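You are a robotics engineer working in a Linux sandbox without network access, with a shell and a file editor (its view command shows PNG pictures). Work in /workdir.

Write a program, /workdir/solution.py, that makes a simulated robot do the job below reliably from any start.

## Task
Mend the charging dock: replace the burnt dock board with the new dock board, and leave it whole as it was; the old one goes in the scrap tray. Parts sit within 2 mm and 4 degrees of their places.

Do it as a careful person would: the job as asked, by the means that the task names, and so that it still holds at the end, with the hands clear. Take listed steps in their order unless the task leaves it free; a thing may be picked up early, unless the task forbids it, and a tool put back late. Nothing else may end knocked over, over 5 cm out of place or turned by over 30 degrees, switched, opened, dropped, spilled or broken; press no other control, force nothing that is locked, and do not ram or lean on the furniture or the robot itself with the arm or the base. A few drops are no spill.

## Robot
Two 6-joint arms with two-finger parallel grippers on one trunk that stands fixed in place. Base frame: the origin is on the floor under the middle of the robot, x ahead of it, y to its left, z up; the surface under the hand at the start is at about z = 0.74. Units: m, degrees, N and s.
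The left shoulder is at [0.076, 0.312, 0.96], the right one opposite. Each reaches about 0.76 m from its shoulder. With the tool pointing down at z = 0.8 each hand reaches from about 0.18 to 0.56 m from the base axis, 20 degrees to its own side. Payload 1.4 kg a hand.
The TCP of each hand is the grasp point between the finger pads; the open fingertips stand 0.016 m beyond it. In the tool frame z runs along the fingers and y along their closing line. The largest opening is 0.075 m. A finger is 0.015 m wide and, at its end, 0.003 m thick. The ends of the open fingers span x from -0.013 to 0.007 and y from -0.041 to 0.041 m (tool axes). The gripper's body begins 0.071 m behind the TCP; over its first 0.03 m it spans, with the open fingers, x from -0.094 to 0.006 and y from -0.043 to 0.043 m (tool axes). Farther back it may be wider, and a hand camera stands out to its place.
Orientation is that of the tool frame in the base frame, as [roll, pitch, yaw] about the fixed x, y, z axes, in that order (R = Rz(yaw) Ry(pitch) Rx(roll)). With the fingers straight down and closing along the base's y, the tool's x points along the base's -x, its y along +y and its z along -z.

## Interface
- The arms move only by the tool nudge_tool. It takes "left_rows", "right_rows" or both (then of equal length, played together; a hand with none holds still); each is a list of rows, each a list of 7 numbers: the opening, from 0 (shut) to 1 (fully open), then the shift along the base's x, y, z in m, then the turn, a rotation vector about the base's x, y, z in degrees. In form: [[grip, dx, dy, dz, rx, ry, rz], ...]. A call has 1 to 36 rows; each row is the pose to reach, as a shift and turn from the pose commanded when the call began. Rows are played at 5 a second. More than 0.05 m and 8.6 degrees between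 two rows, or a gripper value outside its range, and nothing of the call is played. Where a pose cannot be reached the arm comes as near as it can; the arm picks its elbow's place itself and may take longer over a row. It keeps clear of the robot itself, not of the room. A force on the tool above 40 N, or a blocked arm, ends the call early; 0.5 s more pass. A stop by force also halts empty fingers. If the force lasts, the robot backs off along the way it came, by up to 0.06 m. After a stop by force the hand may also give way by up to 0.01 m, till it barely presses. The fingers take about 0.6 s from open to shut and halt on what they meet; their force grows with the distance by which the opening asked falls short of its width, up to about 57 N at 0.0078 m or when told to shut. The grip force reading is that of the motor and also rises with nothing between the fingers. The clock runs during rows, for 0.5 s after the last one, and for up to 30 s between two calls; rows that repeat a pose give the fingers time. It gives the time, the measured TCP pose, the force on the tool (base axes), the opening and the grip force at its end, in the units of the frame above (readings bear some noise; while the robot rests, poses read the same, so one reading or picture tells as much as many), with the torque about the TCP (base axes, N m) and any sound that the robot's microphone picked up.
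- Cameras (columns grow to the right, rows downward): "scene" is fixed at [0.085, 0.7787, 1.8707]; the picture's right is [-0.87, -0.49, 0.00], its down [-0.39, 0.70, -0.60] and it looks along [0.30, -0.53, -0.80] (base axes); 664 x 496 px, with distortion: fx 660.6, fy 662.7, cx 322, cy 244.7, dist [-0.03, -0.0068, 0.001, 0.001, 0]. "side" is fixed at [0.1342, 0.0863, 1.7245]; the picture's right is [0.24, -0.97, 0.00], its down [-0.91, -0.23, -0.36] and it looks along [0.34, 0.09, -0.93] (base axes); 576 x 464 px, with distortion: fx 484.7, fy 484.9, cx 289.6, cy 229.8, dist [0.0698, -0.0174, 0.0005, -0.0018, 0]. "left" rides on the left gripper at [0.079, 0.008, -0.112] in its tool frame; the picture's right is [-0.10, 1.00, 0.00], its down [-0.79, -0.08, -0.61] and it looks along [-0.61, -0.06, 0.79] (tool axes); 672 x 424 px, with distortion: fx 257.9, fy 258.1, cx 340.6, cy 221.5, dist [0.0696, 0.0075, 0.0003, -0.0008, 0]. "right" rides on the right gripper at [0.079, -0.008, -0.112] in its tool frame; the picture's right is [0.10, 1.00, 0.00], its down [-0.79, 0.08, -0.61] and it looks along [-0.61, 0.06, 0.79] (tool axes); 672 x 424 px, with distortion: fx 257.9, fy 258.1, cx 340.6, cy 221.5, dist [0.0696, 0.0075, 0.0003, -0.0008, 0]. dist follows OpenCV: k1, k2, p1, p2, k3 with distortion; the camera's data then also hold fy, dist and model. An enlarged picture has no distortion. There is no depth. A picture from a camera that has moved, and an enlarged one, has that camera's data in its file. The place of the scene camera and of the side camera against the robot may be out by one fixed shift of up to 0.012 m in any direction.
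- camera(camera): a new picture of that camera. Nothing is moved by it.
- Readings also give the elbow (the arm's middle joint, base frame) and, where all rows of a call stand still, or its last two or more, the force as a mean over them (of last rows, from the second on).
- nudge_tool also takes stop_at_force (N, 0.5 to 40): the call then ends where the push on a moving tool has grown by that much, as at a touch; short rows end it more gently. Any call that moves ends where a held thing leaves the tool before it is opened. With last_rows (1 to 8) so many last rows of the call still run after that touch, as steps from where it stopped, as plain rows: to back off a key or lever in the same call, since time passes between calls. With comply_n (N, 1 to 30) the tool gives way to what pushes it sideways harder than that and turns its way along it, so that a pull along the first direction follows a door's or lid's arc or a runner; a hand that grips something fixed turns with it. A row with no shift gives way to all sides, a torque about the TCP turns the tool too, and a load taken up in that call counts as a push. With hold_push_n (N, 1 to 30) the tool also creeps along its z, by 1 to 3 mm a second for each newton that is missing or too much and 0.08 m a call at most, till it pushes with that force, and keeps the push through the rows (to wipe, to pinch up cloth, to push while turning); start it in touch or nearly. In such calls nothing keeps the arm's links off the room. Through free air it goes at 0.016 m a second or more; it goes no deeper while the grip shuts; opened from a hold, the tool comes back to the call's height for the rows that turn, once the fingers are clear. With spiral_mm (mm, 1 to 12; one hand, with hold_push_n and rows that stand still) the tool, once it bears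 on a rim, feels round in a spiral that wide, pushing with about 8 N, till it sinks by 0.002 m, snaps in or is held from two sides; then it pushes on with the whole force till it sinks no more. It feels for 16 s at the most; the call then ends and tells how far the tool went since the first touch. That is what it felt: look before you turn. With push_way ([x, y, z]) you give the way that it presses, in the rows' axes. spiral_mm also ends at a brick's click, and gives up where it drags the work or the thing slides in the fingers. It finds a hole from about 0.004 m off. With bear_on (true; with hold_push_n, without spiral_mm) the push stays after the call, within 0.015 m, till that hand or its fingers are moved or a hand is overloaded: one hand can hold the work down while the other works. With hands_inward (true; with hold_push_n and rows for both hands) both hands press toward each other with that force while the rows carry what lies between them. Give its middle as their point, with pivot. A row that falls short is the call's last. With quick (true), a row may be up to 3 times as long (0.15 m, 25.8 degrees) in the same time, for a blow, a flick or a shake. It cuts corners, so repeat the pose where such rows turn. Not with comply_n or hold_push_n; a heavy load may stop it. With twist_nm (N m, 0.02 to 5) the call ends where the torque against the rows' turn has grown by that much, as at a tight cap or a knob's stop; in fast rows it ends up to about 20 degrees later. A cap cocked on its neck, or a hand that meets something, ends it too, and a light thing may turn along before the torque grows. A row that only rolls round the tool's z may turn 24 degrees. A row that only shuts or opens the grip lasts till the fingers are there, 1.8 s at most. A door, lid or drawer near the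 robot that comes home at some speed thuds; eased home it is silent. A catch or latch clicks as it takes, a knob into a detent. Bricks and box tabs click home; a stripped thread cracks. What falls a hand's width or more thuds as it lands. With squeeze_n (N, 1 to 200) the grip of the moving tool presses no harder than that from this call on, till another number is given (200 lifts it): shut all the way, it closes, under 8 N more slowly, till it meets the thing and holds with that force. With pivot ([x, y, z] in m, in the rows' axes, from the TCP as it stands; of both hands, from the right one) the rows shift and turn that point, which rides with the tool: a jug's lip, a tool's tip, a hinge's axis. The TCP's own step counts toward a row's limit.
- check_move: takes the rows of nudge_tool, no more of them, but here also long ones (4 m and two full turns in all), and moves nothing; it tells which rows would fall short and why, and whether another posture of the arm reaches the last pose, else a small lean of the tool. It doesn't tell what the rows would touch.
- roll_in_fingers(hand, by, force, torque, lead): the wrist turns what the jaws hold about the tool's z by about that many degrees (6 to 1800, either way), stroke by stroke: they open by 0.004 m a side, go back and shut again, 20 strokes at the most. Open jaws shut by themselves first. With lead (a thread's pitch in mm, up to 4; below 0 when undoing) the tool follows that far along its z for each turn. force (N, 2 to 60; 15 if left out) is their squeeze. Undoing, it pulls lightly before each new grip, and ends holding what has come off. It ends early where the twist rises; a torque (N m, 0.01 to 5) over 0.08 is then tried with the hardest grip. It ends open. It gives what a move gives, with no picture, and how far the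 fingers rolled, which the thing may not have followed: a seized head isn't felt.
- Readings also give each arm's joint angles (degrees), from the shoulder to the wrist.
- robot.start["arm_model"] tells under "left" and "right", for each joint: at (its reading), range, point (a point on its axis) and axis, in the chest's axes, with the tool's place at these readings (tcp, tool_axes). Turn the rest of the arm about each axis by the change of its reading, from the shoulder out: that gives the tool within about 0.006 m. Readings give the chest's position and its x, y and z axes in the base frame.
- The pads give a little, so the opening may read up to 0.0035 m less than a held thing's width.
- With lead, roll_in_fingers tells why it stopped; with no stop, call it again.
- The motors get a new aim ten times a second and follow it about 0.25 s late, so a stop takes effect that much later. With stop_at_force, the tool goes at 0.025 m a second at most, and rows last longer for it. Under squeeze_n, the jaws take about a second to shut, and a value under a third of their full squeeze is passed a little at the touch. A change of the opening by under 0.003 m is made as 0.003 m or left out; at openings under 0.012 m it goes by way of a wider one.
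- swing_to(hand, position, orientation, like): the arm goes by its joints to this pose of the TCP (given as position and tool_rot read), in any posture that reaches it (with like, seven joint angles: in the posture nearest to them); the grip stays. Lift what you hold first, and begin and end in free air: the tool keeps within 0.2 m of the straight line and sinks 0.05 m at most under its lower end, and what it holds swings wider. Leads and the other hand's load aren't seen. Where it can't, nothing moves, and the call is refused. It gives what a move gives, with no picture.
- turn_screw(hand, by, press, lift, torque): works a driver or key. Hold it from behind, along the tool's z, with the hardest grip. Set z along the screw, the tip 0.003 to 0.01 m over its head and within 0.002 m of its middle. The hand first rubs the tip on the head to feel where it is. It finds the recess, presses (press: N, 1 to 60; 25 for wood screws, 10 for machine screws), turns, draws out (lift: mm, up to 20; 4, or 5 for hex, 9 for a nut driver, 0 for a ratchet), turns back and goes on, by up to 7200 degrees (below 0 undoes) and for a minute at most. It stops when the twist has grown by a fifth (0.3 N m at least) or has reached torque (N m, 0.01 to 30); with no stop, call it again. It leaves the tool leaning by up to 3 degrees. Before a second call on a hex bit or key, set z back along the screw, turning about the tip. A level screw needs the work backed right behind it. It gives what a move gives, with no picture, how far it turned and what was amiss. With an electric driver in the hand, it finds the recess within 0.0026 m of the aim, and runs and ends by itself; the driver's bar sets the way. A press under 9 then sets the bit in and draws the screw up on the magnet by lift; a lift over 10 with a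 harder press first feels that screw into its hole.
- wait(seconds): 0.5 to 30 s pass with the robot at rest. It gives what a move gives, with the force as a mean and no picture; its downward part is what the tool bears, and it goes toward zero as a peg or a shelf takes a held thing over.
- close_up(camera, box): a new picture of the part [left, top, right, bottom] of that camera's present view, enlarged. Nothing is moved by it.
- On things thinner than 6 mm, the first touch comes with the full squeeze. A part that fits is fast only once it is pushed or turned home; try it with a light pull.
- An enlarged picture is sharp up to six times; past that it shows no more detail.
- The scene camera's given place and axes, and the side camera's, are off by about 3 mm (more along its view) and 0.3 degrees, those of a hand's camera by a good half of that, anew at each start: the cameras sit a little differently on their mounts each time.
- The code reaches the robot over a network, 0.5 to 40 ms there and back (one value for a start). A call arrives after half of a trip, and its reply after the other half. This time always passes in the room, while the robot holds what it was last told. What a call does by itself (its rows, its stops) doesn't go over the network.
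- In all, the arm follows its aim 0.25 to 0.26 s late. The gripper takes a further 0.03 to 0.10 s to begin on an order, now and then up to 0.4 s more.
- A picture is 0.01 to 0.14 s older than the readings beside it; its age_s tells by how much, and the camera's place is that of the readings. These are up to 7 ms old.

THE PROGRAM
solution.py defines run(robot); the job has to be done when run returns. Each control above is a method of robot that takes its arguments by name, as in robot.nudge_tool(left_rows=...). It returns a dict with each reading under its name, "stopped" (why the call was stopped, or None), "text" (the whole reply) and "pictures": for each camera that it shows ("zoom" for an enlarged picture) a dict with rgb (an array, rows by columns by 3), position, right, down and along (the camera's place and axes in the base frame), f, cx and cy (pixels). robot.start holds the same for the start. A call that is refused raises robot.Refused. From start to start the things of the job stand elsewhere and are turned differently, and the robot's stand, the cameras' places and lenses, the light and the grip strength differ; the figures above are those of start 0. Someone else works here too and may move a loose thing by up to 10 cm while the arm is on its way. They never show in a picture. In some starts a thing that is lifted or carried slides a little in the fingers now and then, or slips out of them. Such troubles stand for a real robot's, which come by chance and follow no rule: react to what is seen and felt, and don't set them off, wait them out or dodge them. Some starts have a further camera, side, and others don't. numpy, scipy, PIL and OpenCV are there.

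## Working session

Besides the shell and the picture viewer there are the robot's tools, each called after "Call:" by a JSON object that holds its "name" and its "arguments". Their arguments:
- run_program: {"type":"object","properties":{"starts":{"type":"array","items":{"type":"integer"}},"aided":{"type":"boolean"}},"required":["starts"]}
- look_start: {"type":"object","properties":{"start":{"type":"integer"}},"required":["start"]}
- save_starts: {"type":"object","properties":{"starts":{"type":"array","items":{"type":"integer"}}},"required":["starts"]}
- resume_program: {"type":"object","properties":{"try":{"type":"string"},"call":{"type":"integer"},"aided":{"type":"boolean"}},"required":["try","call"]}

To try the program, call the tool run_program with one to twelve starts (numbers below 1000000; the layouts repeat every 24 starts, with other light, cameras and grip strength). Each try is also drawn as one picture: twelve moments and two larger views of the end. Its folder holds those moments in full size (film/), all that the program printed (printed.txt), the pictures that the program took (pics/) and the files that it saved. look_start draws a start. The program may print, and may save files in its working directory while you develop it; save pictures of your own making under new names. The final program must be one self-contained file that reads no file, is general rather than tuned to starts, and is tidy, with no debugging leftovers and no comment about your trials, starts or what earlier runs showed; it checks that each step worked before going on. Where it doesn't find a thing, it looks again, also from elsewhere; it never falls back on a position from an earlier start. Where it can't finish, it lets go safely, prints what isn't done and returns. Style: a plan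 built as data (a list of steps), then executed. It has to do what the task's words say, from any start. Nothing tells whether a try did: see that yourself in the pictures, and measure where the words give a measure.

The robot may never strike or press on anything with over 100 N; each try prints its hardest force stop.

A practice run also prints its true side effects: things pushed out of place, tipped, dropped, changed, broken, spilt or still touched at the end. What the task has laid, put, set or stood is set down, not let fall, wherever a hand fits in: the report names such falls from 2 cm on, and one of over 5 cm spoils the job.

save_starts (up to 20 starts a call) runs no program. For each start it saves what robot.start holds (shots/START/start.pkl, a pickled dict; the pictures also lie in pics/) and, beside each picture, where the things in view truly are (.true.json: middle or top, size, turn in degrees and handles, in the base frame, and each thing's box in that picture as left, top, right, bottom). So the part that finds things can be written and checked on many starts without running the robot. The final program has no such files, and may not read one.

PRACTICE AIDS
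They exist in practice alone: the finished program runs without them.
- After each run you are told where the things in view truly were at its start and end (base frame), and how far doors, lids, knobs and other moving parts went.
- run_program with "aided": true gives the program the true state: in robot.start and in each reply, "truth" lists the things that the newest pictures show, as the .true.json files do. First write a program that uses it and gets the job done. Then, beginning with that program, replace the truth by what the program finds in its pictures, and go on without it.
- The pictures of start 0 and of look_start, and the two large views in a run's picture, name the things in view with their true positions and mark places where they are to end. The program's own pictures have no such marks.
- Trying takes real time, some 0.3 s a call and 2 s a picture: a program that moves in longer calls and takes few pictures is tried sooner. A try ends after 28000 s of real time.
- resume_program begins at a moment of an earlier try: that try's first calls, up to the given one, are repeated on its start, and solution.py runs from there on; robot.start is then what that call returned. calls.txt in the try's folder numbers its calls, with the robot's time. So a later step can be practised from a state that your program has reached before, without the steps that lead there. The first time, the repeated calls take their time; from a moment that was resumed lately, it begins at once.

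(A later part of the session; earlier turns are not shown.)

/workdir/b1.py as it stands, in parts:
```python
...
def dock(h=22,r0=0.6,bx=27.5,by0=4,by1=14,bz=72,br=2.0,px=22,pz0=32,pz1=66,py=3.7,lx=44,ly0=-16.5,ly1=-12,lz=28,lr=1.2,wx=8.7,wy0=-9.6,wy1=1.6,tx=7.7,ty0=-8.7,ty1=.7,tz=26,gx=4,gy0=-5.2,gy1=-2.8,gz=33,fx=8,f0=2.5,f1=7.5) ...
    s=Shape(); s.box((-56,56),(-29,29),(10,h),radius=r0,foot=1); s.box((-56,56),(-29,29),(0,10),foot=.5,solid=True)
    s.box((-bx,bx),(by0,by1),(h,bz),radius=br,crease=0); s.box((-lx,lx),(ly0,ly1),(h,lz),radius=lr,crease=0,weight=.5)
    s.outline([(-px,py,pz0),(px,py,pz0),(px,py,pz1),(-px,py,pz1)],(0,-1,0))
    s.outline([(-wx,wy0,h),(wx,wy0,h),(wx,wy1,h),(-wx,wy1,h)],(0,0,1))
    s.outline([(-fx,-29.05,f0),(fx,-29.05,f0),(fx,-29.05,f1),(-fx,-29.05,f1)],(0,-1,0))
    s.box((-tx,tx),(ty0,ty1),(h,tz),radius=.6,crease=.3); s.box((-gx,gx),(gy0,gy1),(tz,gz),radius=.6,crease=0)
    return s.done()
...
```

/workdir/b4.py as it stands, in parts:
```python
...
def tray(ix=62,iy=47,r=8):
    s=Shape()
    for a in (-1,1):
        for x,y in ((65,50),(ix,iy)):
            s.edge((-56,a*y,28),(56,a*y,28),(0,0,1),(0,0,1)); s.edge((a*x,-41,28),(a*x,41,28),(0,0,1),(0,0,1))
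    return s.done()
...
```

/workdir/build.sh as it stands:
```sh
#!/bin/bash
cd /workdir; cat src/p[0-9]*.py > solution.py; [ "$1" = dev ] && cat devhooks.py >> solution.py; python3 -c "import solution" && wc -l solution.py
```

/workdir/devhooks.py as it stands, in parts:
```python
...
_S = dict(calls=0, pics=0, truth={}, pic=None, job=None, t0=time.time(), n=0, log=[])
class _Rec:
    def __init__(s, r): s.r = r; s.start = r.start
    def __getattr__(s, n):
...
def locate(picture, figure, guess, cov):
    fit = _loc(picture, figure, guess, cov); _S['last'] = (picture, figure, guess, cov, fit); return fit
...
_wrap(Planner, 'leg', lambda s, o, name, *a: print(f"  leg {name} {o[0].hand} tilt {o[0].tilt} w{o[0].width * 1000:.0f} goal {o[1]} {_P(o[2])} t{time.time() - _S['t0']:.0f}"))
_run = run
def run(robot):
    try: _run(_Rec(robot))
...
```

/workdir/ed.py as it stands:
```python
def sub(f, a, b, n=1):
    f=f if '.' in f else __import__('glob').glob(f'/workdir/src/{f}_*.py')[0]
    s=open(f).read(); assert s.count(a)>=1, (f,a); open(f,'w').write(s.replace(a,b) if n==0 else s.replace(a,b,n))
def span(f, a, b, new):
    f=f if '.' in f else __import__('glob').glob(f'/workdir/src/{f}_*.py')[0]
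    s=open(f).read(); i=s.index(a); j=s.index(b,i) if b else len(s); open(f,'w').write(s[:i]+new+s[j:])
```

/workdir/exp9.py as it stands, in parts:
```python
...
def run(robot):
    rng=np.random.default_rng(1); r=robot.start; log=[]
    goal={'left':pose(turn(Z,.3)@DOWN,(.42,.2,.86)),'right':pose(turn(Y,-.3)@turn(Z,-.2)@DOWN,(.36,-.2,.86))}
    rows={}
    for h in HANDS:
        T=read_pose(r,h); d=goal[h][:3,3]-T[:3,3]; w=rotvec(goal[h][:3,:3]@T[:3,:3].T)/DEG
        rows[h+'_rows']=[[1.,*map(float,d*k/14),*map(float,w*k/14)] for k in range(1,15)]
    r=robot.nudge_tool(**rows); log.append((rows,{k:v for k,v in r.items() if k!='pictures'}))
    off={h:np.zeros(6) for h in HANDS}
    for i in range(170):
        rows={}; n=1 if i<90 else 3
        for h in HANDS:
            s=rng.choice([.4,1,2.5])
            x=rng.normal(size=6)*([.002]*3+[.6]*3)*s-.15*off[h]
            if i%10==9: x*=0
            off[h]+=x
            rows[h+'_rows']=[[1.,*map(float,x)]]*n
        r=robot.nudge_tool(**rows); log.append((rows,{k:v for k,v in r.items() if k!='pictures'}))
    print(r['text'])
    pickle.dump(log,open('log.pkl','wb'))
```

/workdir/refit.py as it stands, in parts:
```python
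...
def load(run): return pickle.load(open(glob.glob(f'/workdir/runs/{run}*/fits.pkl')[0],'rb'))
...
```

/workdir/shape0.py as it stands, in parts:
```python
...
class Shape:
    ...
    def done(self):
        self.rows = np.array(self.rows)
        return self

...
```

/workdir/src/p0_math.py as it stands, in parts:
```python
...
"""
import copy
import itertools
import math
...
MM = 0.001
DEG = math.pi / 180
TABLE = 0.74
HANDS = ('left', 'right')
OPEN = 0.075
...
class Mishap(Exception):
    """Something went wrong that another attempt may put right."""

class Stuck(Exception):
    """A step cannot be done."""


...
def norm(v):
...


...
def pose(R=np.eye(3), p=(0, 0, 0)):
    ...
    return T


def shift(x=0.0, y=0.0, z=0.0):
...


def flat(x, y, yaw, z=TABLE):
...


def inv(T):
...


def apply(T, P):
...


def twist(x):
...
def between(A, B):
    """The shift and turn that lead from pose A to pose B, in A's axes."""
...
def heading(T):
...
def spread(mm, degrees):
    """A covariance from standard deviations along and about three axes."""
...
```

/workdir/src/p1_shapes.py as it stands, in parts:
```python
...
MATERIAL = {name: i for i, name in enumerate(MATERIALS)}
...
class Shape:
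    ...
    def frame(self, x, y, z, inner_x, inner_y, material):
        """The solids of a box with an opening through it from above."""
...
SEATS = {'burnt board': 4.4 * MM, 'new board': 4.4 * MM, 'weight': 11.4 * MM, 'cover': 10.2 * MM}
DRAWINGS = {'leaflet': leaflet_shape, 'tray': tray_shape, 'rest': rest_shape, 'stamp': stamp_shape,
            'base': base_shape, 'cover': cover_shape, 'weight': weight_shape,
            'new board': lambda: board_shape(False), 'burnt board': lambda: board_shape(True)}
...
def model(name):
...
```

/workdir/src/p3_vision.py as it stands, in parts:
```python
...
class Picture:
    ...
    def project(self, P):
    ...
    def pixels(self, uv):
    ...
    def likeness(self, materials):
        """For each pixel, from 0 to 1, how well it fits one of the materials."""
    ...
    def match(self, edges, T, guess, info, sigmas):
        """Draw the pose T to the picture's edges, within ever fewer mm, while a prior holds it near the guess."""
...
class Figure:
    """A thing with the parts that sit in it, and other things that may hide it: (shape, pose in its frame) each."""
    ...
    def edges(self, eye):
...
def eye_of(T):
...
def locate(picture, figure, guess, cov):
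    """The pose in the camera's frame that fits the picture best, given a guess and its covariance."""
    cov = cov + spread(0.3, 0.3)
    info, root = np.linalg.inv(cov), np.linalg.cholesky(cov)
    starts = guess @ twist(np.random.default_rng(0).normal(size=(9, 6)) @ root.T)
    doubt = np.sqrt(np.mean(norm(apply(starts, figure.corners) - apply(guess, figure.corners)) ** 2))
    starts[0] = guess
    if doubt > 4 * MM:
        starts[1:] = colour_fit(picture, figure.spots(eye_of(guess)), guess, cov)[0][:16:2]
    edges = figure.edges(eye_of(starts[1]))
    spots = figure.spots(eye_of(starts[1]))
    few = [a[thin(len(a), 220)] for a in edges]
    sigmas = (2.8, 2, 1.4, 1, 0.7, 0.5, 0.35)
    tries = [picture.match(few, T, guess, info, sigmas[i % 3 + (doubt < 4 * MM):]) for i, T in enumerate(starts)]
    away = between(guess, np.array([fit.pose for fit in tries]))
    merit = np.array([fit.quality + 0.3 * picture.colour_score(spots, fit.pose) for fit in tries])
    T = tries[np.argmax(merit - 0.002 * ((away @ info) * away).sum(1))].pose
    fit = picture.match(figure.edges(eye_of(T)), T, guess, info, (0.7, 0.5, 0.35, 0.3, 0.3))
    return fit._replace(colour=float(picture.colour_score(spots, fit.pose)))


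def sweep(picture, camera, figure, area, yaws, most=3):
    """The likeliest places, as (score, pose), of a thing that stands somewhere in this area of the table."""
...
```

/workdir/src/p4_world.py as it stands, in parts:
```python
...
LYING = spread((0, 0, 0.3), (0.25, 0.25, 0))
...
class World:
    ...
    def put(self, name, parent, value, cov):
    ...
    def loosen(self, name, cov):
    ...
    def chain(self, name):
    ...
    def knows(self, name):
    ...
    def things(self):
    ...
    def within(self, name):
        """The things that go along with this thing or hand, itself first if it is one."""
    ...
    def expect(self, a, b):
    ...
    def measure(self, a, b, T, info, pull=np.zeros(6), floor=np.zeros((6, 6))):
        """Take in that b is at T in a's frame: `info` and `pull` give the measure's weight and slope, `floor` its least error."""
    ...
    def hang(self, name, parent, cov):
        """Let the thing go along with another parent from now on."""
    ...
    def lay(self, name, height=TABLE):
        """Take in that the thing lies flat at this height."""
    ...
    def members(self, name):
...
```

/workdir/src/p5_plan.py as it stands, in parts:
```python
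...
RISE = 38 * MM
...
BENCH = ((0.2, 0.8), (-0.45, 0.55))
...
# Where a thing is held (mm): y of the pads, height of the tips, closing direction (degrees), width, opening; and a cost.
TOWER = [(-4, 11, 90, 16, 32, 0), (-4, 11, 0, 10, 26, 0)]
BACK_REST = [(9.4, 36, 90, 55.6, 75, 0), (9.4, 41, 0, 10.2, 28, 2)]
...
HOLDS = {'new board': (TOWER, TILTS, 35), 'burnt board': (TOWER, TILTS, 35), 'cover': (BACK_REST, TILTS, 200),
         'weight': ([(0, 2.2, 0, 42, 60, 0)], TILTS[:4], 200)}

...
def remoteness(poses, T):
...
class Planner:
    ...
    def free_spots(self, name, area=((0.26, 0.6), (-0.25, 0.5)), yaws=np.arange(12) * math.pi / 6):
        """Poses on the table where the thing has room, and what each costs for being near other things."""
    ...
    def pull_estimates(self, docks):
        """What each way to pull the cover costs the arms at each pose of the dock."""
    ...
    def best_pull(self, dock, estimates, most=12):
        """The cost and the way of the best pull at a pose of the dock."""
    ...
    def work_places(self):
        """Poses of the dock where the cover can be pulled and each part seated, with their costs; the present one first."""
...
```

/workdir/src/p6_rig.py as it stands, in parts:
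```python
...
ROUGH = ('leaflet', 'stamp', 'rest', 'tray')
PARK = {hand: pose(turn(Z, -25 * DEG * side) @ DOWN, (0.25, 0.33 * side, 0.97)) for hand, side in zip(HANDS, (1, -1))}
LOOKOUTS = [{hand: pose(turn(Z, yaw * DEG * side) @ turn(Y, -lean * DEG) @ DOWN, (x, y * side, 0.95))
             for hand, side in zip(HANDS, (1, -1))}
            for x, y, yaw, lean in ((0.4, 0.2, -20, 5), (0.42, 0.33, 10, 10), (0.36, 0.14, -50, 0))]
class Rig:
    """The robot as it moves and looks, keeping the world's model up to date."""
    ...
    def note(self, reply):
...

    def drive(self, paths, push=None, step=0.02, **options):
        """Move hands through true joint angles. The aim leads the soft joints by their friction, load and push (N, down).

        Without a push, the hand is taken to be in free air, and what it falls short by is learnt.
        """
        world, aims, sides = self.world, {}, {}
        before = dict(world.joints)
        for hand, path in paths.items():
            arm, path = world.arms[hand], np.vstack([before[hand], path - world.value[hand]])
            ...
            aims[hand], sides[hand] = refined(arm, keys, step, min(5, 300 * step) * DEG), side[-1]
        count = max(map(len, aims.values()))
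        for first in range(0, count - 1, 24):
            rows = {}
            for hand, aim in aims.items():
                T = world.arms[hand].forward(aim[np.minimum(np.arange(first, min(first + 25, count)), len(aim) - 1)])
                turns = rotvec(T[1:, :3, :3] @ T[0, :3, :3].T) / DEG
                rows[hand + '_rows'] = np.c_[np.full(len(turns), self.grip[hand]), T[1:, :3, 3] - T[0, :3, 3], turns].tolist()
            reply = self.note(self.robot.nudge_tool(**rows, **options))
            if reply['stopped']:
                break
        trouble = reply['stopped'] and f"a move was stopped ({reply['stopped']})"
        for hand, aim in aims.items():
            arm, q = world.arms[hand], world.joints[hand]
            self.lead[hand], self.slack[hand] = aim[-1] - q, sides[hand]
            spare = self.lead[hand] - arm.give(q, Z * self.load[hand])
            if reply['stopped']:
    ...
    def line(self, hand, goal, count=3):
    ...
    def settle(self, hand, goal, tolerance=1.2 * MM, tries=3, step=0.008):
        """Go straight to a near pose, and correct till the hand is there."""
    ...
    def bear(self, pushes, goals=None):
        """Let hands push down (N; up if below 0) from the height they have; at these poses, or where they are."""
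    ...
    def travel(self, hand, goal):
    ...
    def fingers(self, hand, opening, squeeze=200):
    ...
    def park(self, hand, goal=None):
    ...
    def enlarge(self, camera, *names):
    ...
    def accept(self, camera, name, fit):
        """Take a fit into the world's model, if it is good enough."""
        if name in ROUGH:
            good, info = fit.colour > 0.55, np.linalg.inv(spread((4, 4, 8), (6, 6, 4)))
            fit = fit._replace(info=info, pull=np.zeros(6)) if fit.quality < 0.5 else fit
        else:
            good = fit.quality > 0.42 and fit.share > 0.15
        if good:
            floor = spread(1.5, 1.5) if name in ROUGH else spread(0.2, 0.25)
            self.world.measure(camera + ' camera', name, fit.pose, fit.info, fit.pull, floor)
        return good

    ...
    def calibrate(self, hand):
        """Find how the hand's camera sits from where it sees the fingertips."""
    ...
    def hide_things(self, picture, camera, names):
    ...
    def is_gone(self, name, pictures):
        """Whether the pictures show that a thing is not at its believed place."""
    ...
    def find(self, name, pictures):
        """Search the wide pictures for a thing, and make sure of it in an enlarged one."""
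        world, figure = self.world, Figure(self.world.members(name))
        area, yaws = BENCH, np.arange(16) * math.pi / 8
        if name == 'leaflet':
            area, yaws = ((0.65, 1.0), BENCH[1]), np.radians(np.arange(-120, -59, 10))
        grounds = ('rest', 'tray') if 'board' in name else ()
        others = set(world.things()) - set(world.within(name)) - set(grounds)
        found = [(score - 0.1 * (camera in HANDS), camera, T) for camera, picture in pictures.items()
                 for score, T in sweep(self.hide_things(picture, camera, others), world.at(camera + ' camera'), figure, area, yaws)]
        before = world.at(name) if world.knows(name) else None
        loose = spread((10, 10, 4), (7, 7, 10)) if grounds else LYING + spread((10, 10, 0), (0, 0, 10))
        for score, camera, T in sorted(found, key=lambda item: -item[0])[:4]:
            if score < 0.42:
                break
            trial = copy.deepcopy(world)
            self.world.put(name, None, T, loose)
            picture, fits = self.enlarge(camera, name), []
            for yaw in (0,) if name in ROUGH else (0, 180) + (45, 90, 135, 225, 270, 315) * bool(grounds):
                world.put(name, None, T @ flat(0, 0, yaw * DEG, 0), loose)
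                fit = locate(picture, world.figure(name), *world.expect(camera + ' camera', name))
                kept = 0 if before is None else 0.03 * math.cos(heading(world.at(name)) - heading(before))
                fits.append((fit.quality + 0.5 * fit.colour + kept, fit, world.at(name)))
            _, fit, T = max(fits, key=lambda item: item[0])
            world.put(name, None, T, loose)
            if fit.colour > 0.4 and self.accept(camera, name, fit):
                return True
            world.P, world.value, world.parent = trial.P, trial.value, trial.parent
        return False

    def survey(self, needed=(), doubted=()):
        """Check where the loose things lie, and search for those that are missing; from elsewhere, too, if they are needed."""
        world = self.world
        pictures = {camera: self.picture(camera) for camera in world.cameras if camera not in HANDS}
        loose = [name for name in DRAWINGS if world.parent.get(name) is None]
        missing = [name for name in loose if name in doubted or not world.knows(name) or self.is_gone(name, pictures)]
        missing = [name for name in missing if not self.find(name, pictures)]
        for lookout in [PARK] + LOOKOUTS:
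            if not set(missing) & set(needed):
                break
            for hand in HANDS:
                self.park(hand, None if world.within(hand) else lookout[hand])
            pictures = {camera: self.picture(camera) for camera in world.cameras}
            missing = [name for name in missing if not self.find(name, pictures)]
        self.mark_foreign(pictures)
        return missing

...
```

View /workdir/v/a.png

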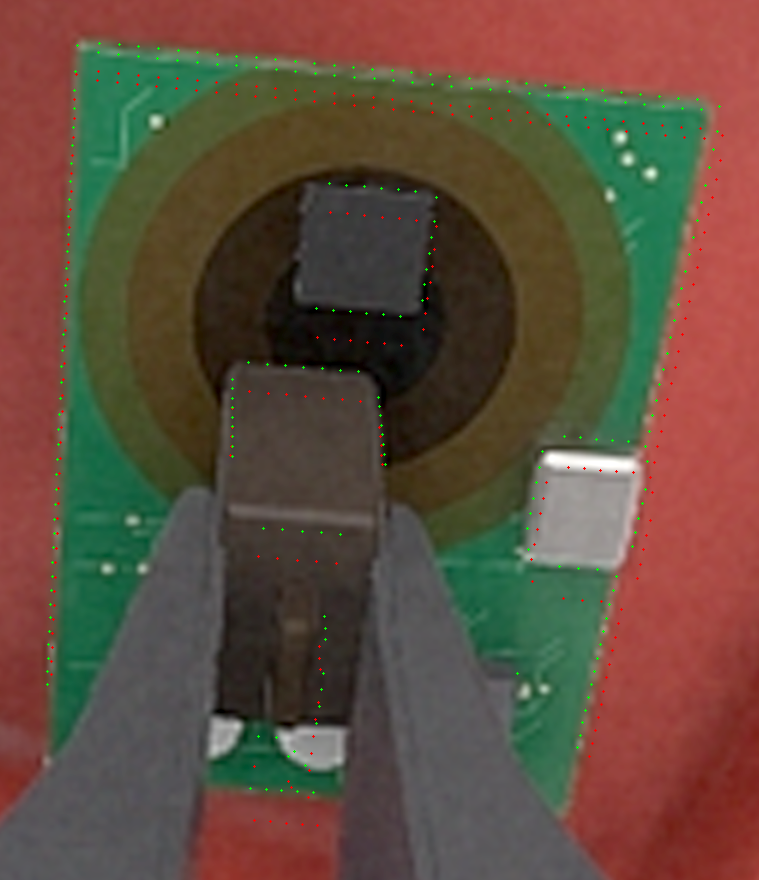

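```bash
cd /workdir && python3 - <<'EOF'
from ed import *
span('p0','class Stuck','# -----','')
sub('p3','''    fit = picture.match(figure.edges(eye_of(T)), T, guess, info, (0.7, 0.5, 0.35, 0.3, 0.3))''','''    fit = picture.match(figure.edges(eye_of(T)), T, guess, info / 4, (0.7, 0.5, 0.35, 0.3, 0.3))''')
sub('p5','''TOWER = [(-4, 11, 90, 16, 32, 0), (-4, 11, 0, 10, 26, 0)]''','''TOWER = [(-4, 9, 90, 16, 32, 0), (-4, 9, 0, 10, 26, 0)]''')
sub('p5','''(0, 2.2, 0, 42, 60, 0)''','''(0, 1.8, 0, 42, 60, 0)''')
sub('p6','''        self.readings, self.heard = robot.start, \'\'''','''        self.readings, self.heard, self.doubted = robot.start, '', set()''')
span('p6','    def accept(','    def calibrate(','''    def accept(self, camera, name, fit):
        """Take a fit into the world's model, if it is good enough."""
        if name in ROUGH:
            good, info = fit.colour > 0.55, np.linalg.inv(spread((4, 4, 8), (6, 6, 4)))
            fit = fit._replace(info=info, pull=np.zeros(6)) if fit.quality < 0.5 else fit
        else:
            good = fit.quality > 0.42 and fit.share > 0.15
        if good:
            floor = spread(1.5, 1.5) if name in ROUGH else spread(0.2, 0.25)
            self.world.measure(camera + ' camera', name, fit.pose, fit.info, fit.pull, floor)
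            self.doubted.discard(name)
        return good

    def look(self, camera, *names):
        """Measure things that are about where they are believed to be; return those that are not seen."""
        world, picture, unseen = self.world, self.enlarge(camera, *names), []
        for name in names:
            guess, cov = world.expect(camera + ' camera', name)
            fit = locate(picture, world.figure(name), guess, cov)
            if fit.quality < 0.55:
                slip = spread((6, 6, 1), (1.5, 1.5, 6)) if world.parent[name] is None else spread(3.5, 5)
                wider = locate(picture, world.figure(name), guess, cov + slip)
                if wider.quality > fit.quality + 0.07:
                    world.loosen(name, slip)
                    fit = wider
            if not self.accept(camera, name, fit):
                unseen.append(name)
        return unseen

    def watch(self, camera, *names):
        unseen = self.look(camera, *names)
        if unseen:
            self.doubted.update(unseen)
            raise Mishap(f'the {unseen[0]} is not seen where it should be')

''')
span('p6','    def find(self','','''    def identify(self, camera, name, guesses, cov):
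        """Try guesses at a thing's pose on an enlarged picture, and keep the best one if it fits."""
        world, before = self.world, copy.deepcopy(self.world)
        world.put(name, None, guesses[0], cov)
        picture, fits = self.enlarge(camera, name), []
        for T in guesses:
            world.put(name, None, T, cov)
            fit = locate(picture, world.figure(name), *world.expect(camera + ' camera', name))
            kept = 0.03 * math.cos(heading(T) - heading(before.at(name))) if before.knows(name) else 0
            fits.append((fit.quality + 0.5 * fit.colour + kept, fit, T))
        _, fit, T = max(fits, key=lambda item: item[0])
        world.put(name, None, T, cov)
        if fit.colour > 0.4 and self.accept(camera, name, fit):
            return True
        world.P, world.value, world.parent = before.P, before.value, before.parent
        return False

    def find(self, name, pictures):
        """Search the wide pictures for a thing, and make sure of it in an enlarged one."""
        world, figure = self.world, Figure(self.world.members(name))
        area, yaws = BENCH, np.arange(16) * math.pi / 8
        if name == 'leaflet':
            area, yaws = ((0.65, 1.0), BENCH[1]), np.radians(np.arange(-120, -59, 10))
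        grounds = ('rest', 'tray') if 'board' in name else ()
        others = set(world.things()) - set(world.within(name)) - set(grounds) - self.doubted
        found = [(score - 0.1 * (camera in HANDS), camera, T) for camera, picture in pictures.items()
                 for score, T in sweep(self.hide_things(picture, camera, others), world.at(camera + ' camera'), figure, area, yaws)]
        loose = spread((10, 10, 4), (7, 7, 10)) if grounds else LYING + spread((10, 10, 0), (0, 0, 10))
        turns = flat(0, 0, np.radians([0] if name in ROUGH else np.arange(0, 360, 45 if grounds else 180)), 0)
        return any(score > 0.42 and self.identify(camera, name, T @ turns, loose)
                   for score, camera, T in sorted(found, key=lambda item: -item[0])[:4])

    def survey(self, needed=()):
        """Check where the loose things lie, and search for those that are missing; from elsewhere, too, if they are needed."""
        world = self.world
        pictures = {camera: self.picture(camera) for camera in world.cameras if camera not in HANDS}
        loose = [name for name in DRAWINGS if world.parent.get(name) is None]
        missing = [name for name in loose if name in self.doubted or not world.knows(name) or self.is_gone(name, pictures)]
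        self.doubted.update(missing)
        missing = [name for name in missing if not self.find(name, pictures)]
        for lookout in [None, PARK] + LOOKOUTS:
            if not set(missing) & set(needed):
                break
            for hand in HANDS:
                if lookout and not world.within(hand):
                    self.park(hand, lookout[hand])
            pictures = {camera: self.picture(camera) for camera in (world.cameras if lookout else HANDS)} | ({} if lookout else pictures)
            missing = [name for name in missing if not self.find(name, pictures)]
        self.doubted -= set(missing) - set(needed)
        self.mark_foreign(pictures, [name for name in missing if world.knows(name)])
        return missing

    def mark_foreign(self, pictures, missing):
        """Note the parts of the table that are taken by something unknown, or where a missing thing may be hidden."""
        cells = self.planner.cells
        seen = bare = near = np.zeros_like(self.planner.foreign)
        for camera in set(pictures) - set(HANDS):
            picture = self.hide_things(pictures[camera], camera, set(self.world.things()) - set(missing))
            at = picture.pixels(picture.project(apply(inv(self.world.at(camera + ' camera')), cells)))
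            seen, bare = seen | (picture.mask[at] == 0), bare | (picture.likeness((MATERIAL['table'],))[at] > 0.2)
        for name in missing:
            near = near | (norm(cells - self.world.at(name)[:3, 3]) < 0.15)
        taken = ((seen | near) & ~bare).astype(np.uint8)
        self.planner.foreign = cv2.morphologyEx(taken, cv2.MORPH_OPEN, np.ones((4, 4), np.uint8)) > 0
''')
EOF
cat > src/p7_job.py <<'EOF'


# ---------------------------------------------------------------- the job

# Weight (N) of each thing, and how far (mm) above its seat a part begins to fit closely.
WEIGHTS = {'base': 0.5, 'cover': 0.5, 'weight': 2.2, 'new board': 0.1, 'burnt board': 0.1}
ENTRIES = {'new board': 5, 'weight': 15, 'cover': 7}
ATTEMPTS = 6
Step = namedtuple('Step', 'what action thing')


def raised(T, height):
    return shift(z=height) @ T


def tilt_of(T):
    return math.acos(min(T[2, 2], 1))


class Job(Rig):
    """The steps of the job. Each can be begun again from wherever a mishap has left things."""

    def __init__(self, robot):
        super().__init__(robot)
        for part in ('burnt board', 'weight', 'cover'):
            self.world.put(part, 'base', shift(z=SEATS[part]), spread((0.7, 0.7, 0.2), (0.3, 0.3, 1)))
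        self.latched, self.home = True, None

    # -------- holding

    def holder(self, name):
        return self.world.parent[name] if self.world.parent.get(name) in HANDS else None

    def is_gripping(self, hand):
        return self.grip[hand] == 0 and self.world.opening[hand] > 1.2 * MM

    def drive(self, paths, *arguments):
        super().drive(paths, *arguments)
        for hand in paths:
            if self.world.within(hand) and not self.is_gripping(hand):
                raise Mishap(f'the {self.world.within(hand)[0]} has slipped out')

    def top_of(self, name):
        return ['base'] * (self.world.parent[name] == 'base') + [name]

    def grasp(self, name, grip):
        """Bring the open fingers round a thing, looking on the way down, and shut them."""
        world, hand = self.world, grip.hand

        def tool(height):
            return world.at(name) @ raised(grip.pose, height)

        self.park(HANDS[hand == 'left'])
        self.fingers(hand, grip.opening)
        self.travel(hand, tool(RISE + 0.02))
        for height in (RISE, 0.018, 0.0):
            self.watch(hand, *self.top_of(name))
            self.settle(hand, tool(height), 1.5 * MM, 2)
        if not self.look(hand, name) and norm(between(world.at(hand), tool(0))[:3]) > 1.8 * MM:
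            self.settle(hand, tool(0))
        self.fingers(hand, 0.0, grip.squeeze)
        if abs(world.opening[hand] - grip.width + 1 * MM) > 3 * MM:
            self.doubted.add(name)
            raise Mishap(f'the fingers have not got the {name}')
        if world.parent[name] == 'base':
            world.loosen('base', spread((0.7, 0.7, 0), (0, 0, 0.7)))
        world.hang(name, hand, spread(0.8, 1))

    def lift(self, name):
        world, hand = self.world, self.holder(name)
        start = world.at(hand)
        self.load[hand] = sum(WEIGHTS[part] for part in world.within(name))
        for height in (0.01, 0.022, RISE):
            self.settle(hand, raised(start, height), 2 * MM, 2, 0.006)
        world.loosen(name, spread(1.5, 2))
        self.watch(hand, name)

    def release(self, name, parent, opening):
        """Let go of a thing that is supported, and take the hand up from it."""
        world, hand = self.world, self.holder(name)
        self.load[hand] = 0.0
        self.bear({hand: 0})
        world.hang(name, parent, spread((0.8, 0.8, 1.5), 1.5))
        self.fingers(hand, opening)
        self.settle(hand, raised(world.at(hand), RISE), 4 * MM, 2)

    def lower(self, name, goal, depth=4 * MM):
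        """Take a held thing down till it is borne by what is under it, near this pose."""
        world, hand = self.world, self.holder(name)
        tool = goal @ inv(world.value[name])
        for extra in (0, 5 * MM, 10 * MM):
            aim = raised(tool, -depth - extra)
            self.drive({hand: self.line(hand, aim)}, {hand: 0}, 0.004)
            if world.at(hand)[2, 3] > aim[2, 3] + 2.2 * MM:
                return
        raise Mishap(f'nothing bears the {name}')

    def set_down(self, name, goal, opening, parent=None):
        """Set a held thing on the table, or on the tray's floor; the goal is given in the parent's frame."""
        world, hand = self.world, self.holder(name)

        def tool(height):
            return raised(world.at(parent) @ goal @ inv(world.value[name]), height)

        self.travel(hand, tool(RISE if parent else 0.025))
        world.loosen(name, spread(2, 2.5))
        self.watch(hand, name, *[parent] * bool(parent))
        self.settle(hand, tool(6 * MM), 2 * MM, 2)
        self.lower(name, world.at(parent) @ goal)
        self.release(name, parent, opening)
        world.lay(name, (world.at(parent) @ goal)[2, 3])
        self.watch(hand, name)

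    def misfit(self, name):
        """How a part lies off its seat, in the base's frame."""
        return between(self.world.at('base') @ shift(z=SEATS[name]), self.world.at(name))

    def is_seated(self, name):
        off = self.misfit(name)
        highest = apply(twist(off), model(name).corners * (1, 1, 0))[:, 2].max()
        return norm(off[:2]) < 2.5 * MM and abs(off[5]) < 4 * DEG and highest < (3.2 if name == 'cover' else 2.2) * MM

    def insert(self, name, opening):
        """Line a held part up over its seat, lower it, and try again till it goes all the way down."""
        world, hand = self.world, self.holder(name)

        def tool(height):
            return world.at('base') @ shift(z=SEATS[name] + height) @ inv(world.value[name])

        self.travel(hand, tool(RISE))
        world.loosen(name, spread(2, 2.5))
        for height in (RISE - 0.004, ENTRIES[name] * MM + 0.011):
            self.watch(hand, name, 'base')
            self.settle(hand, tool(height))
        for _ in range(5):
            for _ in range(3):
                world.loosen(name, spread(0.5, 0.5))
                self.watch(hand, name, 'base')
                off = self.misfit(name)
                if norm(off[:2]) < 0.7 * MM and norm(off[3:]) < 0.9 * DEG and abs(off[2] - ENTRIES[name] * MM - 0.003) < 0.002:
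                    break
                self.settle(hand, tool(ENTRIES[name] * MM + 0.003), 0.6 * MM, 4)
            self.lower(name, world.at('base') @ shift(z=SEATS[name]))
            self.bear({hand: self.load[hand] + 2})
            world.loosen(name, spread(0.5, 1))
            world.loosen('base', spread((0.7, 0.7, 0), (0, 0, 0.7)))
            self.watch(hand, name, 'base')
            if self.is_seated(name):
                self.release(name, 'base', opening)
                self.watch(hand, 'base', name)
                return
            self.settle(hand, raised(world.at(hand), ENTRIES[name] * MM + 0.004 - self.misfit(name)[2]), 2 * MM, 2)
        raise Mishap(f'the {name} does not go into its seat')

    def carry(self, name, goals, parent=None):
        """Take a thing to the best of the goals, with stops on the table if no one grip will do.

        `goals` gives the poses, in the parent's frame, and their costs.
        """
        world = self.world
        for _ in range(4):
            self.make_sure(name, parent)
            if not self.holder(name):
                self.grasp(name, self.leg(name, goals, parent)[0])
            if not self.load[self.holder(name)]:
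                self.lift(name)
            grip, last, place = self.leg(name, goals, parent)
            if last is None:
                self.set_down(name, place, grip.opening)
            elif parent == 'base':
                return self.insert(name, grip.opening)
            else:
                return self.set_down(name, inv(world.at(parent)) @ place, grip.opening, parent)
        raise Mishap(f'the {name} has not got to its place')

    def leg(self, name, goals, parent):
        poses, prices = goals()
        if not np.isfinite(prices).any():
            raise Mishap(f'there is no room for the {name}')
        return self.planner.leg(name, self.world.at(parent) @ poses, prices, parent)

    def make_sure(self, *names):
        """Look over the table; these things, or what they sit in, must be found."""
        needed = [self.world.chain(name)[-1] if name in self.world.value else name for name in names if name]
        lost = set(self.survey(needed)) & set(needed)
        if lost:
            raise Mishap(f"the {' and the '.join(sorted(lost))} cannot be found")

    def weigh(self, hand):
        """What hangs on the hand (N). Rising and then sinking a little cancels the joints' friction."""
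        start, forces = self.world.at(hand), []
        for height in (0.012, 0.007):
            self.drive({hand: self.line(hand, raised(start, height))}, {hand: 0}, 0.004)
            forces.append(self.note(self.robot.wait(seconds=1.5))[hand + '_wrist_force'][2])
        print('WEIGH', forces)
        return -np.mean(forces)

    # -------- steps

    def look_round(self, _):
        self.survey()
        for hand in HANDS:
            self.park(hand)
            for opening in (0.03, 0.065):
                self.fingers(hand, opening)
                self.calibrate(hand)
        self.survey(ROUGH)
        self.make_sure('base', 'new board', 'tray')

    def fetch(self, dock):
        self.make_sure(dock)
        places, costs = self.planner.work_places()
        if costs[0] < min(costs.min() + 4, np.inf) and not self.holder(dock):
            return
        self.home = self.world.at(dock) if self.home is None else self.home
        self.carry(dock, lambda: (places[1:], costs[1:]))

    def hold_down(self, way):
        """Bring the helping hand's fingertips to bear on the plug."""
        world, helper = self.world, way.helper
        self.fingers(helper, 0.0)
        self.travel(helper, world.at('base') @ raised(way.path[0], 0.015))
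        for goal in way.path[:-1]:
            self.watch(helper, 'base')
            self.settle(helper, world.at('base') @ goal, 1.5 * MM)
        for _ in range(3):
            self.watch(helper, 'base')
            self.settle(helper, world.at('base') @ way.path[-2], 1 * MM)
            for depth in (-4 * MM, 2.5 * MM):
                self.drive({helper: self.line(helper, world.at('base') @ shift(0, 1 * MM, -depth) @ way.path[-1])}, {helper: 0}, 0.004)
            self.bear({helper: 4})
            self.watch(helper, 'base')
            x, y, z = (inv(world.at('base')) @ world.at(helper) - way.path[-1])[:3, 3] / MM
            print('TIP', x, y, z)
            if abs(x) < 5 and y > -2.5 and z > -6:
                return
            self.settle(helper, raised(world.at(helper), (6 - z) * MM), 2 * MM, 2)
        raise Mishap('the fingertips do not stay on the plug')

    def unlatch(self, cover):
        """Pull the cover off its catches while the other hand holds the rest of the dock down."""
        world = self.world
        if not self.latched:
            return
        self.make_sure('base')
        way = self.planner.best_pull(world.at('base'), self.planner.pull_estimates(world.at('base')[None])[0], 40)[1]
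        if way is None or self.holder('base'):
            self.fetch('base')
            raise Mishap('the dock was out of the reach of both hands')
        hand, helper = way.grip.hand, way.helper
        self.grasp(cover, way.grip._replace(pose=shift(z=-SEATS[cover]) @ way.grip.pose))
        world.hang(cover, 'base', spread(0, 0))
        self.hold_down(way)
        start, self.heard = {name: world.at(name) for name in HANDS}, ''
        try:
            for force in np.arange(3, 32, 1.5):
                self.bear({hand: -force, helper: min(force + 2, 26)}, start)
                if 'pop' in self.heard or world.at(hand)[2, 3] > start[hand][2, 3] + 0.005 + 0.0002 * force:
                    break
        finally:
            self.latched = 'pop' not in self.heard
            self.bear({hand: 0, helper: 0}, start)
        world.put(cover, hand, inv(start[hand]) @ world.at(cover), spread(1.5, 2))
        world.loosen('base', spread((1.5, 1.5, 0), (0, 0, 1.5)))
        higher = max(world.at(helper)[2, 3] - start[helper][2, 3], 0) + 0.003
        for goal in way.path[-2::-1]:
            self.settle(helper, world.at('base') @ raised(goal, higher), 3 * MM, 2)
        self.park(helper)
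        weight = self.weigh(hand)
        if self.latched and weight > 1.7:
            self.lower(cover, world.at('base') @ shift(z=SEATS[cover]))
            self.release(cover, 'base', way.grip.opening)
            raise Mishap('the cover has not come off')
        self.latched = False

    def set_aside(self, name):
        def spots():
            poses, prices = self.planner.free_spots(name)
            return poses, prices + remoteness(poses, self.world.at(name))

        if self.world.parent[name] is not None or name in self.doubted:
            self.carry(name, spots)

    def is_scrapped(self, name):
        P = apply(inv(self.world.at('tray')) @ self.world.at(name), model(name).corners * (1, 1, 0))
        return (np.abs(P) < (0.064, 0.049, 0.02)).all() and not self.holder(name) and name not in self.doubted

    def scrap(self, name):
        if not self.is_scrapped(name):
            self.carry(name, lambda: (flat(0, 0, np.arange(24) * math.pi / 12, 4 * MM), np.zeros(24)), 'tray')
        if not self.is_scrapped(name):
            raise Mishap(f'the {name} does not lie in the tray')

    def seat(self, name):
        if self.world.parent[name] != 'base' or name in self.doubted or not self.is_seated(name):
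            self.carry(name, lambda: (shift(z=SEATS[name])[None], np.zeros(1)), 'base')
        if not self.is_seated(name):
            raise Mishap(f'the {name} is not in its seat')

    def latch(self, cover):
        """Press the cover home, and try it by lifting the dock a little."""
        world = self.world
        self.seat(cover)
        self.make_sure('base')
        grip = self.planner.leg(cover, world.at(cover)[None], np.zeros(1), 'base')[0]
        hand = grip.hand
        self.grasp(cover, grip)
        start, self.heard = {hand: world.at(hand)}, ''
        for force in np.arange(4, 32, 2.5):
            self.bear({hand: force}, start)
            if 'click' in self.heard:
                break
        self.bear({hand: 0}, start)
        weight = self.weigh(hand)
        self.lower(cover, world.at('base') @ shift(z=SEATS[cover]))
        self.release(cover, 'base', grip.opening)
        world.loosen('base', spread((1.5, 1.5, 0), (0, 0, 1.5)))
        self.watch(hand, 'base', cover)
        if weight < 1.7 and 'click' not in self.heard:
            raise Mishap('the cover has not clicked home')
        self.latched = True

    def put_back(self, dock):
        def spots():
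            x, y = self.home[:2, 3]
            poses, prices = self.planner.free_spots(dock, ((x - 0.04, x + 0.05), (y - 0.04, y + 0.05)), heading(self.home))
            return np.concatenate([poses, self.home[None]]), np.r_[0.2 * prices + 20 * remoteness(poses, self.home), 9]

        if self.home is not None:
            self.carry(dock, spots)

    def withdraw(self, _):
        for hand in HANDS:
            self.park(hand)

    # -------- after a mishap

    def find_fallen(self, name, hand):
        """Look for a thing below where it left the hand. It may lie askew, and on the dock."""
        world, T = self.world, self.world.at(name)
        guesses = flat(T[0, 3], T[1, 3], heading(T), TABLE + np.array([0, 0.008, 0.016]))
        cameras = [hand] + [camera for camera in world.cameras if camera not in HANDS]
        found = any(self.identify(camera, name, guesses, spread((9, 9, 4), (10, 10, 14))) for camera in cameras)
        if found and name in SEATS and norm(self.misfit(name)[:2]) < 0.03 and world.at(name)[2, 3] > TABLE + 3 * MM:
            world.hang(name, 'base', spread(0, 0))

    def free_hand(self, hand):
        """Take a hand up and out of the work; what it has lifted stays in it."""
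        world, held = self.world, self.world.within(hand)[:1]
        fallen = held if not self.is_gripping(hand) else []
        for name in fallen:
            world.hang(name, None, spread(5, 5))
            self.doubted.add(name)
            self.load[hand] = 0.0
        if held and not fallen:
            if self.load[hand]:
                self.settle(hand, raised(world.at(hand), max(TABLE + 0.044 - world.at(held[0])[2, 3], 0.002)), 3 * MM, 2)
            return
        if self.is_gripping(hand):
            self.fingers(hand, min(world.opening[hand] + 0.018, OPEN))
        if world.at(hand)[2, 3] < TABLE + 0.13:
            self.drive({hand: self.line(hand, raised(world.at(hand), 0.02) @ shift(z=-0.03))}, {hand: 0}, 0.008)
        for name in fallen:
            self.fingers(hand, OPEN)
            self.find_fallen(name, hand)
        self.park(hand)

    def recover(self, again):
        """Free the hands; after a second mishap in one step, put down what they hold, too."""
        for hand in sorted(HANDS, key=self.is_gripping):
            self.free_hand(hand)
        for hand in HANDS:
            if again and self.world.within(hand):
                self.set_aside(self.world.within(hand)[0])
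                self.park(hand)

    def give_up(self):
        """Put down whatever is held, by touch if need be, and take the hands clear."""
        world = self.world
        with contextlib.suppress(Mishap, self.robot.Refused):
            self.recover(True)
        for hand in HANDS:
            for name in world.within(hand)[:1]:
                with contextlib.suppress(Mishap, self.robot.Refused):
                    self.lower(name, raised(world.at(name), TABLE - world.at(name)[2, 3]))
                    self.release(name, None, min(world.opening[hand] + 0.018, OPEN))
            with contextlib.suppress(Mishap, self.robot.Refused):
                self.free_hand(hand)

    def perform(self, step):
        """Do a step, again after each mishap; tell whether it got done."""
        for attempt in range(ATTEMPTS):
            try:
                if attempt:
                    self.recover(attempt > 1)
                step.action(self, step.thing)
                return True
            except (Mishap, self.robot.Refused, np.linalg.LinAlgError) as trouble:
                print(f'While trying to {step.what}: {trouble}')
        return False


PLAN = [
    Step('look over the table', Job.look_round, None),
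    Step('bring the dock within reach of both hands', Job.fetch, 'base'),
    Step('pull the cover off', Job.unlatch, 'cover'),
    Step('set the cover aside', Job.set_aside, 'cover'),
    Step('set the weight aside', Job.set_aside, 'weight'),
    Step('put the burnt board in the scrap tray', Job.scrap, 'burnt board'),
    Step('seat the new board', Job.seat, 'new board'),
    Step('seat the weight', Job.seat, 'weight'),
    Step('seat the cover', Job.seat, 'cover'),
    Step('press the cover home', Job.latch, 'cover'),
    Step('put the dock back where it stood', Job.put_back, 'base'),
    Step('take the hands clear', Job.withdraw, None),
]


def run(robot):
    job = Job(robot)
    for i, step in enumerate(PLAN):
        if not job.perform(step):
            job.give_up()
            print('Not done: ' + '; '.join(step.what for step in PLAN[i:]) + '.')
            return
    print('The dock is mended, and the burnt board lies in the scrap tray.')
EOF
python3 - <<'EOF'
from ed import *
sub('p0','import copy\n','import contextlib\nimport copy\n')
sub('p6','step=0.02, **options):','step=0.02):')
sub('p6','nudge_tool(**rows, **options)','nudge_tool(**rows)')
sub('devhooks.py',"def __init__(s, r): s.r = r; s.start = r.start","def __init__(s, r): s.r = r; s.start = r.start; s.Refused = r.Refused")
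sub('devhooks.py',"_run = run\n",'''_perf = Job.perform
def _perform(self, step):
    print('STEP', step.what, f"c{_S['calls']} t{time.time() - _S['t0']:.0f}"); return _perf(self, step)
Job.perform = _perform
Rig.dbg = np.zeros(6)
_run = run
''')
EOF
./build.sh dev
```

```text
1913 solution.py
```

Call:
{"name": "run_program", "arguments": {"starts": [11], "aided": true}}

```text
start 11: the program ran to its end; ended at 4 s after 8 calls; force stops 0; side effects: none; picture: runs/019_start11/film.png
truly, at the start (base frame, m): dock base middle [0.431, 0.141, 0.75], turned -69.0 degrees; new dock board middle [0.564, 0.145, 0.754], turned 123.0 degrees; dock cover middle [0.431, 0.141, 0.781], turned -69.0 degrees; burnt dock board middle [0.431, 0.141, 0.759], turned -69.0 degrees; dock scrap top [0.525, -0.22, 0.744], turned -93.0 degrees; rubber stamp middle [0.325, 0.05, 0.779], turned -86.0 degrees; board rest middle [0.505, 0.27, 0.747], turned -86.0 degrees; scrap tray middle [0.525, -0.22, 0.754], turned -93.0 degrees
truly, at the end (base frame, m): dock base middle [0.431, 0.141, 0.75], turned -69.0 degrees; new dock board middle [0.564, 0.145, 0.754], turned 123.0 degrees; dock cover middle [0.431, 0.141, 0.781], turned -69.0 degrees; burnt dock board middle [0.431, 0.141, 0.759], turned -69.0 degrees; dock scrap top [0.525, -0.22, 0.744], turned -93.0 degrees; rubber stamp middle [0.325, 0.05, 0.779], turned -86.0 degrees; board rest middle [0.505, 0.27, 0.747], turned -86.0 degrees; scrap tray middle [0.525, -0.22, 0.754], turned -93.0 degrees
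STEP look over the table c0 t0
  see#3 c3 side leaflet ok q0.44 s1.00 c0.84 inn [ 5.7  4.  -4.5  0.1 -1.3 -3.9] sd [15.  14.4  8.3  0.4  0.4 10. ] (789,-77,0.0 y-89.3 t0.0)  
  find leaflet True in ['side', 'scene']
  see#4 c4 scene tray ok q0.85 s1.00 c0.92 inn [-2.6 -2.3 -8.6  0.1  0.1 -0.7] sd [13.2 13.2  7.2  0.4  0.4 10. ] (522,-217,-0.0 y-93.0 t0.1) err [-3.   3.1 -0. ] 0.0 tt0 
  find tray True in ['side', 'scene']
  see#5 c5 side rest ok q0.73 s1.00 c0.94 inn [ 1.  -2.3 -7.3 -0.1 -0.  -0.1] sd [12.5 12.7  5.9  0.4  0.4 10. ] (508,277,0.0 y94.0 t0.0) err [2.6 7.  0. ] -180.0 tt0 
  find rest True in ['side', 'scene']
  see#6 c6 scene stamp ok q0.52 s1.00 c0.75 inn [-2.6 -4.4 -0.8 -0.1  0.  -5.1] sd [12.  12.2  3.1  0.4  0.4 10. ] (320,58,0.0 y94.8 t0.0) err [-5.5  7.8  0. ] -179.2 tt0 
  find stamp True in ['side', 'scene']
  see#7 c7 scene base ok q0.60 s1.00 c0.89 inn [ 8.4  1.6  5.6 -0.  -0.  -0.3] sd [11.4 11.6  2.8  0.4  0.4 10. ] (426,147,0.1 y-69.0 t0.1) err [-4.7  5.6  0.2] -0.0 tt0 
  find base True in ['side', 'scene']
  see#8 c8 side new board ok q0.64 s1.00 c0.81 inn [-0.6  0.4 -2.4 -0.1 -0.  -3.7] sd [11.7 11.6  4.7  7.   7.  10. ] (568,152,-1.5 y123.4 t0.1) err [ 3.5  7.1 -1.2] 0.4 tt0 
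  find new board True in ['side', 'scene']
Traceback (most recent call last):
  File "solution.py", line 1910, in run
    try: _run(_Rec(robot))
         ~~~~^^^^^^^^^^^^^
  File "solution.py", line 1842, in run
    if not job.perform(step):
           ~~~~~~~~~~~^^^^^^
  File "solution.py", line 1905, in _perform
    print('STEP', step.what, f"c{_S['calls']} t{time.time() - _S['t0']:.0f}"); return _perf(self, step)
                                                                                      ~~~~~^^^^^^^^^^^^
  File "solution.py", line 1816, in perform
    step.action(self, step.thing)
    ~~~~~~~~~~~^^^^^^^^^^^^^^^^^^
  File "solution.py", line 1623, in look_round
    self.park(hand)
    ~~~~~~~~~^^^^^^
  File "solution.py", line 1268, in park
    self.travel(hand, goal)
    ~~~~~~~~~~~^^^^^^^^^^^^
  File "solution.py", line 1869, in new
    out = old(self, *a, **k); show(self, out, *a, **k); return out
  File "solution.py", line 1259, in travel
    self.drive({hand: self.planner.route(hand, goal)}, step=0.02 if self.world.within(hand) else 0.03)
    ~~~~~~~~~~^^^^^^^^^^^^^^^^^^^^^^^^^^^^^^^^^^^^^^^^^^^^^^^^^^^^^^^^^^^^^^^^^^^^^^^^^^^^^^^^^^^^^^^^
TypeError: Job.drive() got an unexpected keyword argument 'step'
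calls 8 pics 8 time 11 cpu 5
```

```bash
cd /workdir && python3 - <<'EOF'
from ed import *
sub('p7','''    def drive(self, paths, *arguments):
        super().drive(paths, *arguments)''','''    def drive(self, paths, push=None, step=0.02):
        super().drive(paths, push, step)''')
EOF
./build.sh dev; python3 -m pyflakes solution.py 2>&1 | head
```

```text
1913 solution.py
python3.13: No module named pyflakes
```

Call:
{"name": "run_program", "arguments": {"starts": [11], "aided": true}}

```text
start 11: the program ran to its end; ended at 704 s after 711 calls; force stops 0; side effects: none; picture: runs/020_start11/film.png
truly, at the start (base frame, m): dock base middle [0.431, 0.141, 0.75], turned -69.0 degrees; new dock board middle [0.564, 0.145, 0.754], turned 123.0 degrees; dock cover middle [0.431, 0.141, 0.781], turned -69.0 degrees; burnt dock board middle [0.431, 0.141, 0.759], turned -69.0 degrees; dock scrap top [0.525, -0.22, 0.744], turned -93.0 degrees; rubber stamp middle [0.325, 0.05, 0.779], turned -86.0 degrees; board rest middle [0.505, 0.27, 0.747], turned -86.0 degrees; scrap tray middle [0.525, -0.22, 0.754], turned -93.0 degrees
truly, at the end (base frame, m): dock base middle [0.44, 0.144, 0.75], turned -69.0 degrees; new dock board middle [0.44, 0.144, 0.759], turned -69.0 degrees; steel weight middle [0.44, 0.144, 0.755], turned -69.0 degrees; dock cover middle [0.264, 0.224, 0.771], turned -60.0 degrees; burnt dock board middle [0.524, -0.222, 0.758], turned 12.0 degrees; dock scrap top [0.525, -0.22, 0.744], turned -93.0 degrees; board rest middle [0.505, 0.27, 0.747], turned -86.0 degrees; rubber stamp middle [0.325, 0.05, 0.779], turned -86.0 degrees; scrap tray middle [0.525, -0.22, 0.754], turned -93.0 degrees
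.  -0.1  0.  -0.1  0.1]
  lower c693 cover [ 0.6 -0.9  2.9  0.1 -0.1 -0.1] F[-0.1, 0.3, 2.8]
  bear c694 left 2.5 F[-0.9, 0.3, 2.8] [445.8 152.5 820.2] w55.1
  see#234 c695 left cover ok q0.84 s0.93 c0.82 inn [-0. -0. -0. -0. -0.  0.] sd [0.5 0.5 0.5 1.  1.  1. ] (442,152,13.5 y-68.5 t0.8) err [2.3 8.6 1.3] 0.5 tt1 [-0.4 -0.8  2.9 -0.  -0.2 -0. ]
  see#234 c695 left base ok q0.63 s1.00 c0.81 inn [ 3.5  2.9  2.1  0.2 -0.6 -0.1] sd [2.2 2.3 1.2 0.5 0.5 0.8] (443,152,0.4 y-68.5 t1.0) err [3.4 7.7 0.6] 0.5 tt0 
  settle c697 left (443,154,89.7 y-158.8 t err [ 0.3 -0.4  1.3] 0.0 F[-0.7, 0.5, -0.4] e[-0.   0.   0.3 -0.3 -0.  -0. ]
  see#235 c698 left cover ok q0.79 s0.93 c0.83 inn [ 0. -0.  0. -0. -0. -0.] sd [0.5 0.5 0.5 0.6 0.6 0.6] (439,153,23.0 y-68.4 t1.5) err [-0.6  9.9  0.9] 0.6 tt1 [-3.5 -3.7 12.3 -0.5  0.4  0.1]
  see#235 c698 left base NO q0.41 s1.00 c0.80 inn [-0.9 -0.9 -0.6 -0.   0.2  0. ] sd [1.6 1.7 1.1 0.4 0.5 0.4] (443,152,0.4 y-68.5 t1.0) err [3.4 7.7 0.6] 0.5 tt0 
While trying to seat the cover: the base is not seen where it should be
  settle c699 left (444,154,109.0 y-158.8 t err [ 0.2  0.5 -1.6] 0.3 F[-1.8, 0.9, -1.0] e[ 0.  -0.4  0.3 -0.2 -0.   0. ]
  see#238 c702 scene base NO q0.25 s0.93 c0.71 inn [ 0.3 -1.1 -0.   0.2  0.3  5.4] sd [10.2 10.2  1.1  0.3  0.3 10. ] (454,153,0.1 y-75.0 t0.1) err [14.1  8.6  0.2] -6.0 tt0 
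  find base False in ['side', 'scene']
  leg cover left tilt 8 w56 goal 2033 (260,230,0.0 y-60.0 t0.0) t751
  travel c703 left (264,231,93.9 y-150.2 t174.7) err [ 1.2 -0.7  2.1]
  see#239 c704 left cover ok q0.68 s0.93 c0.71 inn [ 0.   0.1 -0.1  0.  -0.  -0. ] sd [2.  2.  2.  2.5 2.5 2.5] (261,229,27.0 y-59.9 t0.1) err [-4.6  6.4 -3.1] 0.1 tt2 
  settle c705 left (263,232,73.0 y-150.0 t err [-0.1  0.7  0.1] 0.3 F[-0.5, 0.0, -1.1] e[ 0.3  0.1 -0.1 -0.1  0.   0. ]
  lower c706 cover [-0.8 -1.  -1.  -0.1  0.1 -0.1] F[-0.4, -0.1, 3.9]
  bear c707 left 0 F[0.5, 0.0, 1.6] [261.6 232.  805.9] w55.1
  fingers c708 left (0.075,) -> 75.1 0.2N
  settle c709 left (262,232,104.2 y-150.6 t err [ 0.7 -0.7  0.6] 0.2 F[0.4, 0.0, -0.1] e[ 0.   0.1  0.1  0.   0.  -0. ]
  see#240 c710 left cover ok q0.69 s1.00 c0.77 inn [-0.7 -1.4 -2.5 -1.7  1.1 -0.1] sd [3.  3.1 1.7 1.1 1.1 1.6] (270,228,-0.0 y-60.2 t0.0) err [ 6.5  4.2 -0.2] -0.2 tt0 
  travel c711 left (251,329,231.2 y155.3 t179.7) err [ 1.1 -1.1  1.2]
Not done: seat the cover; press the cover home; put the dock back where it stood; take the hands clear.
calls 711 pics 240 time 763 cpu 116
```

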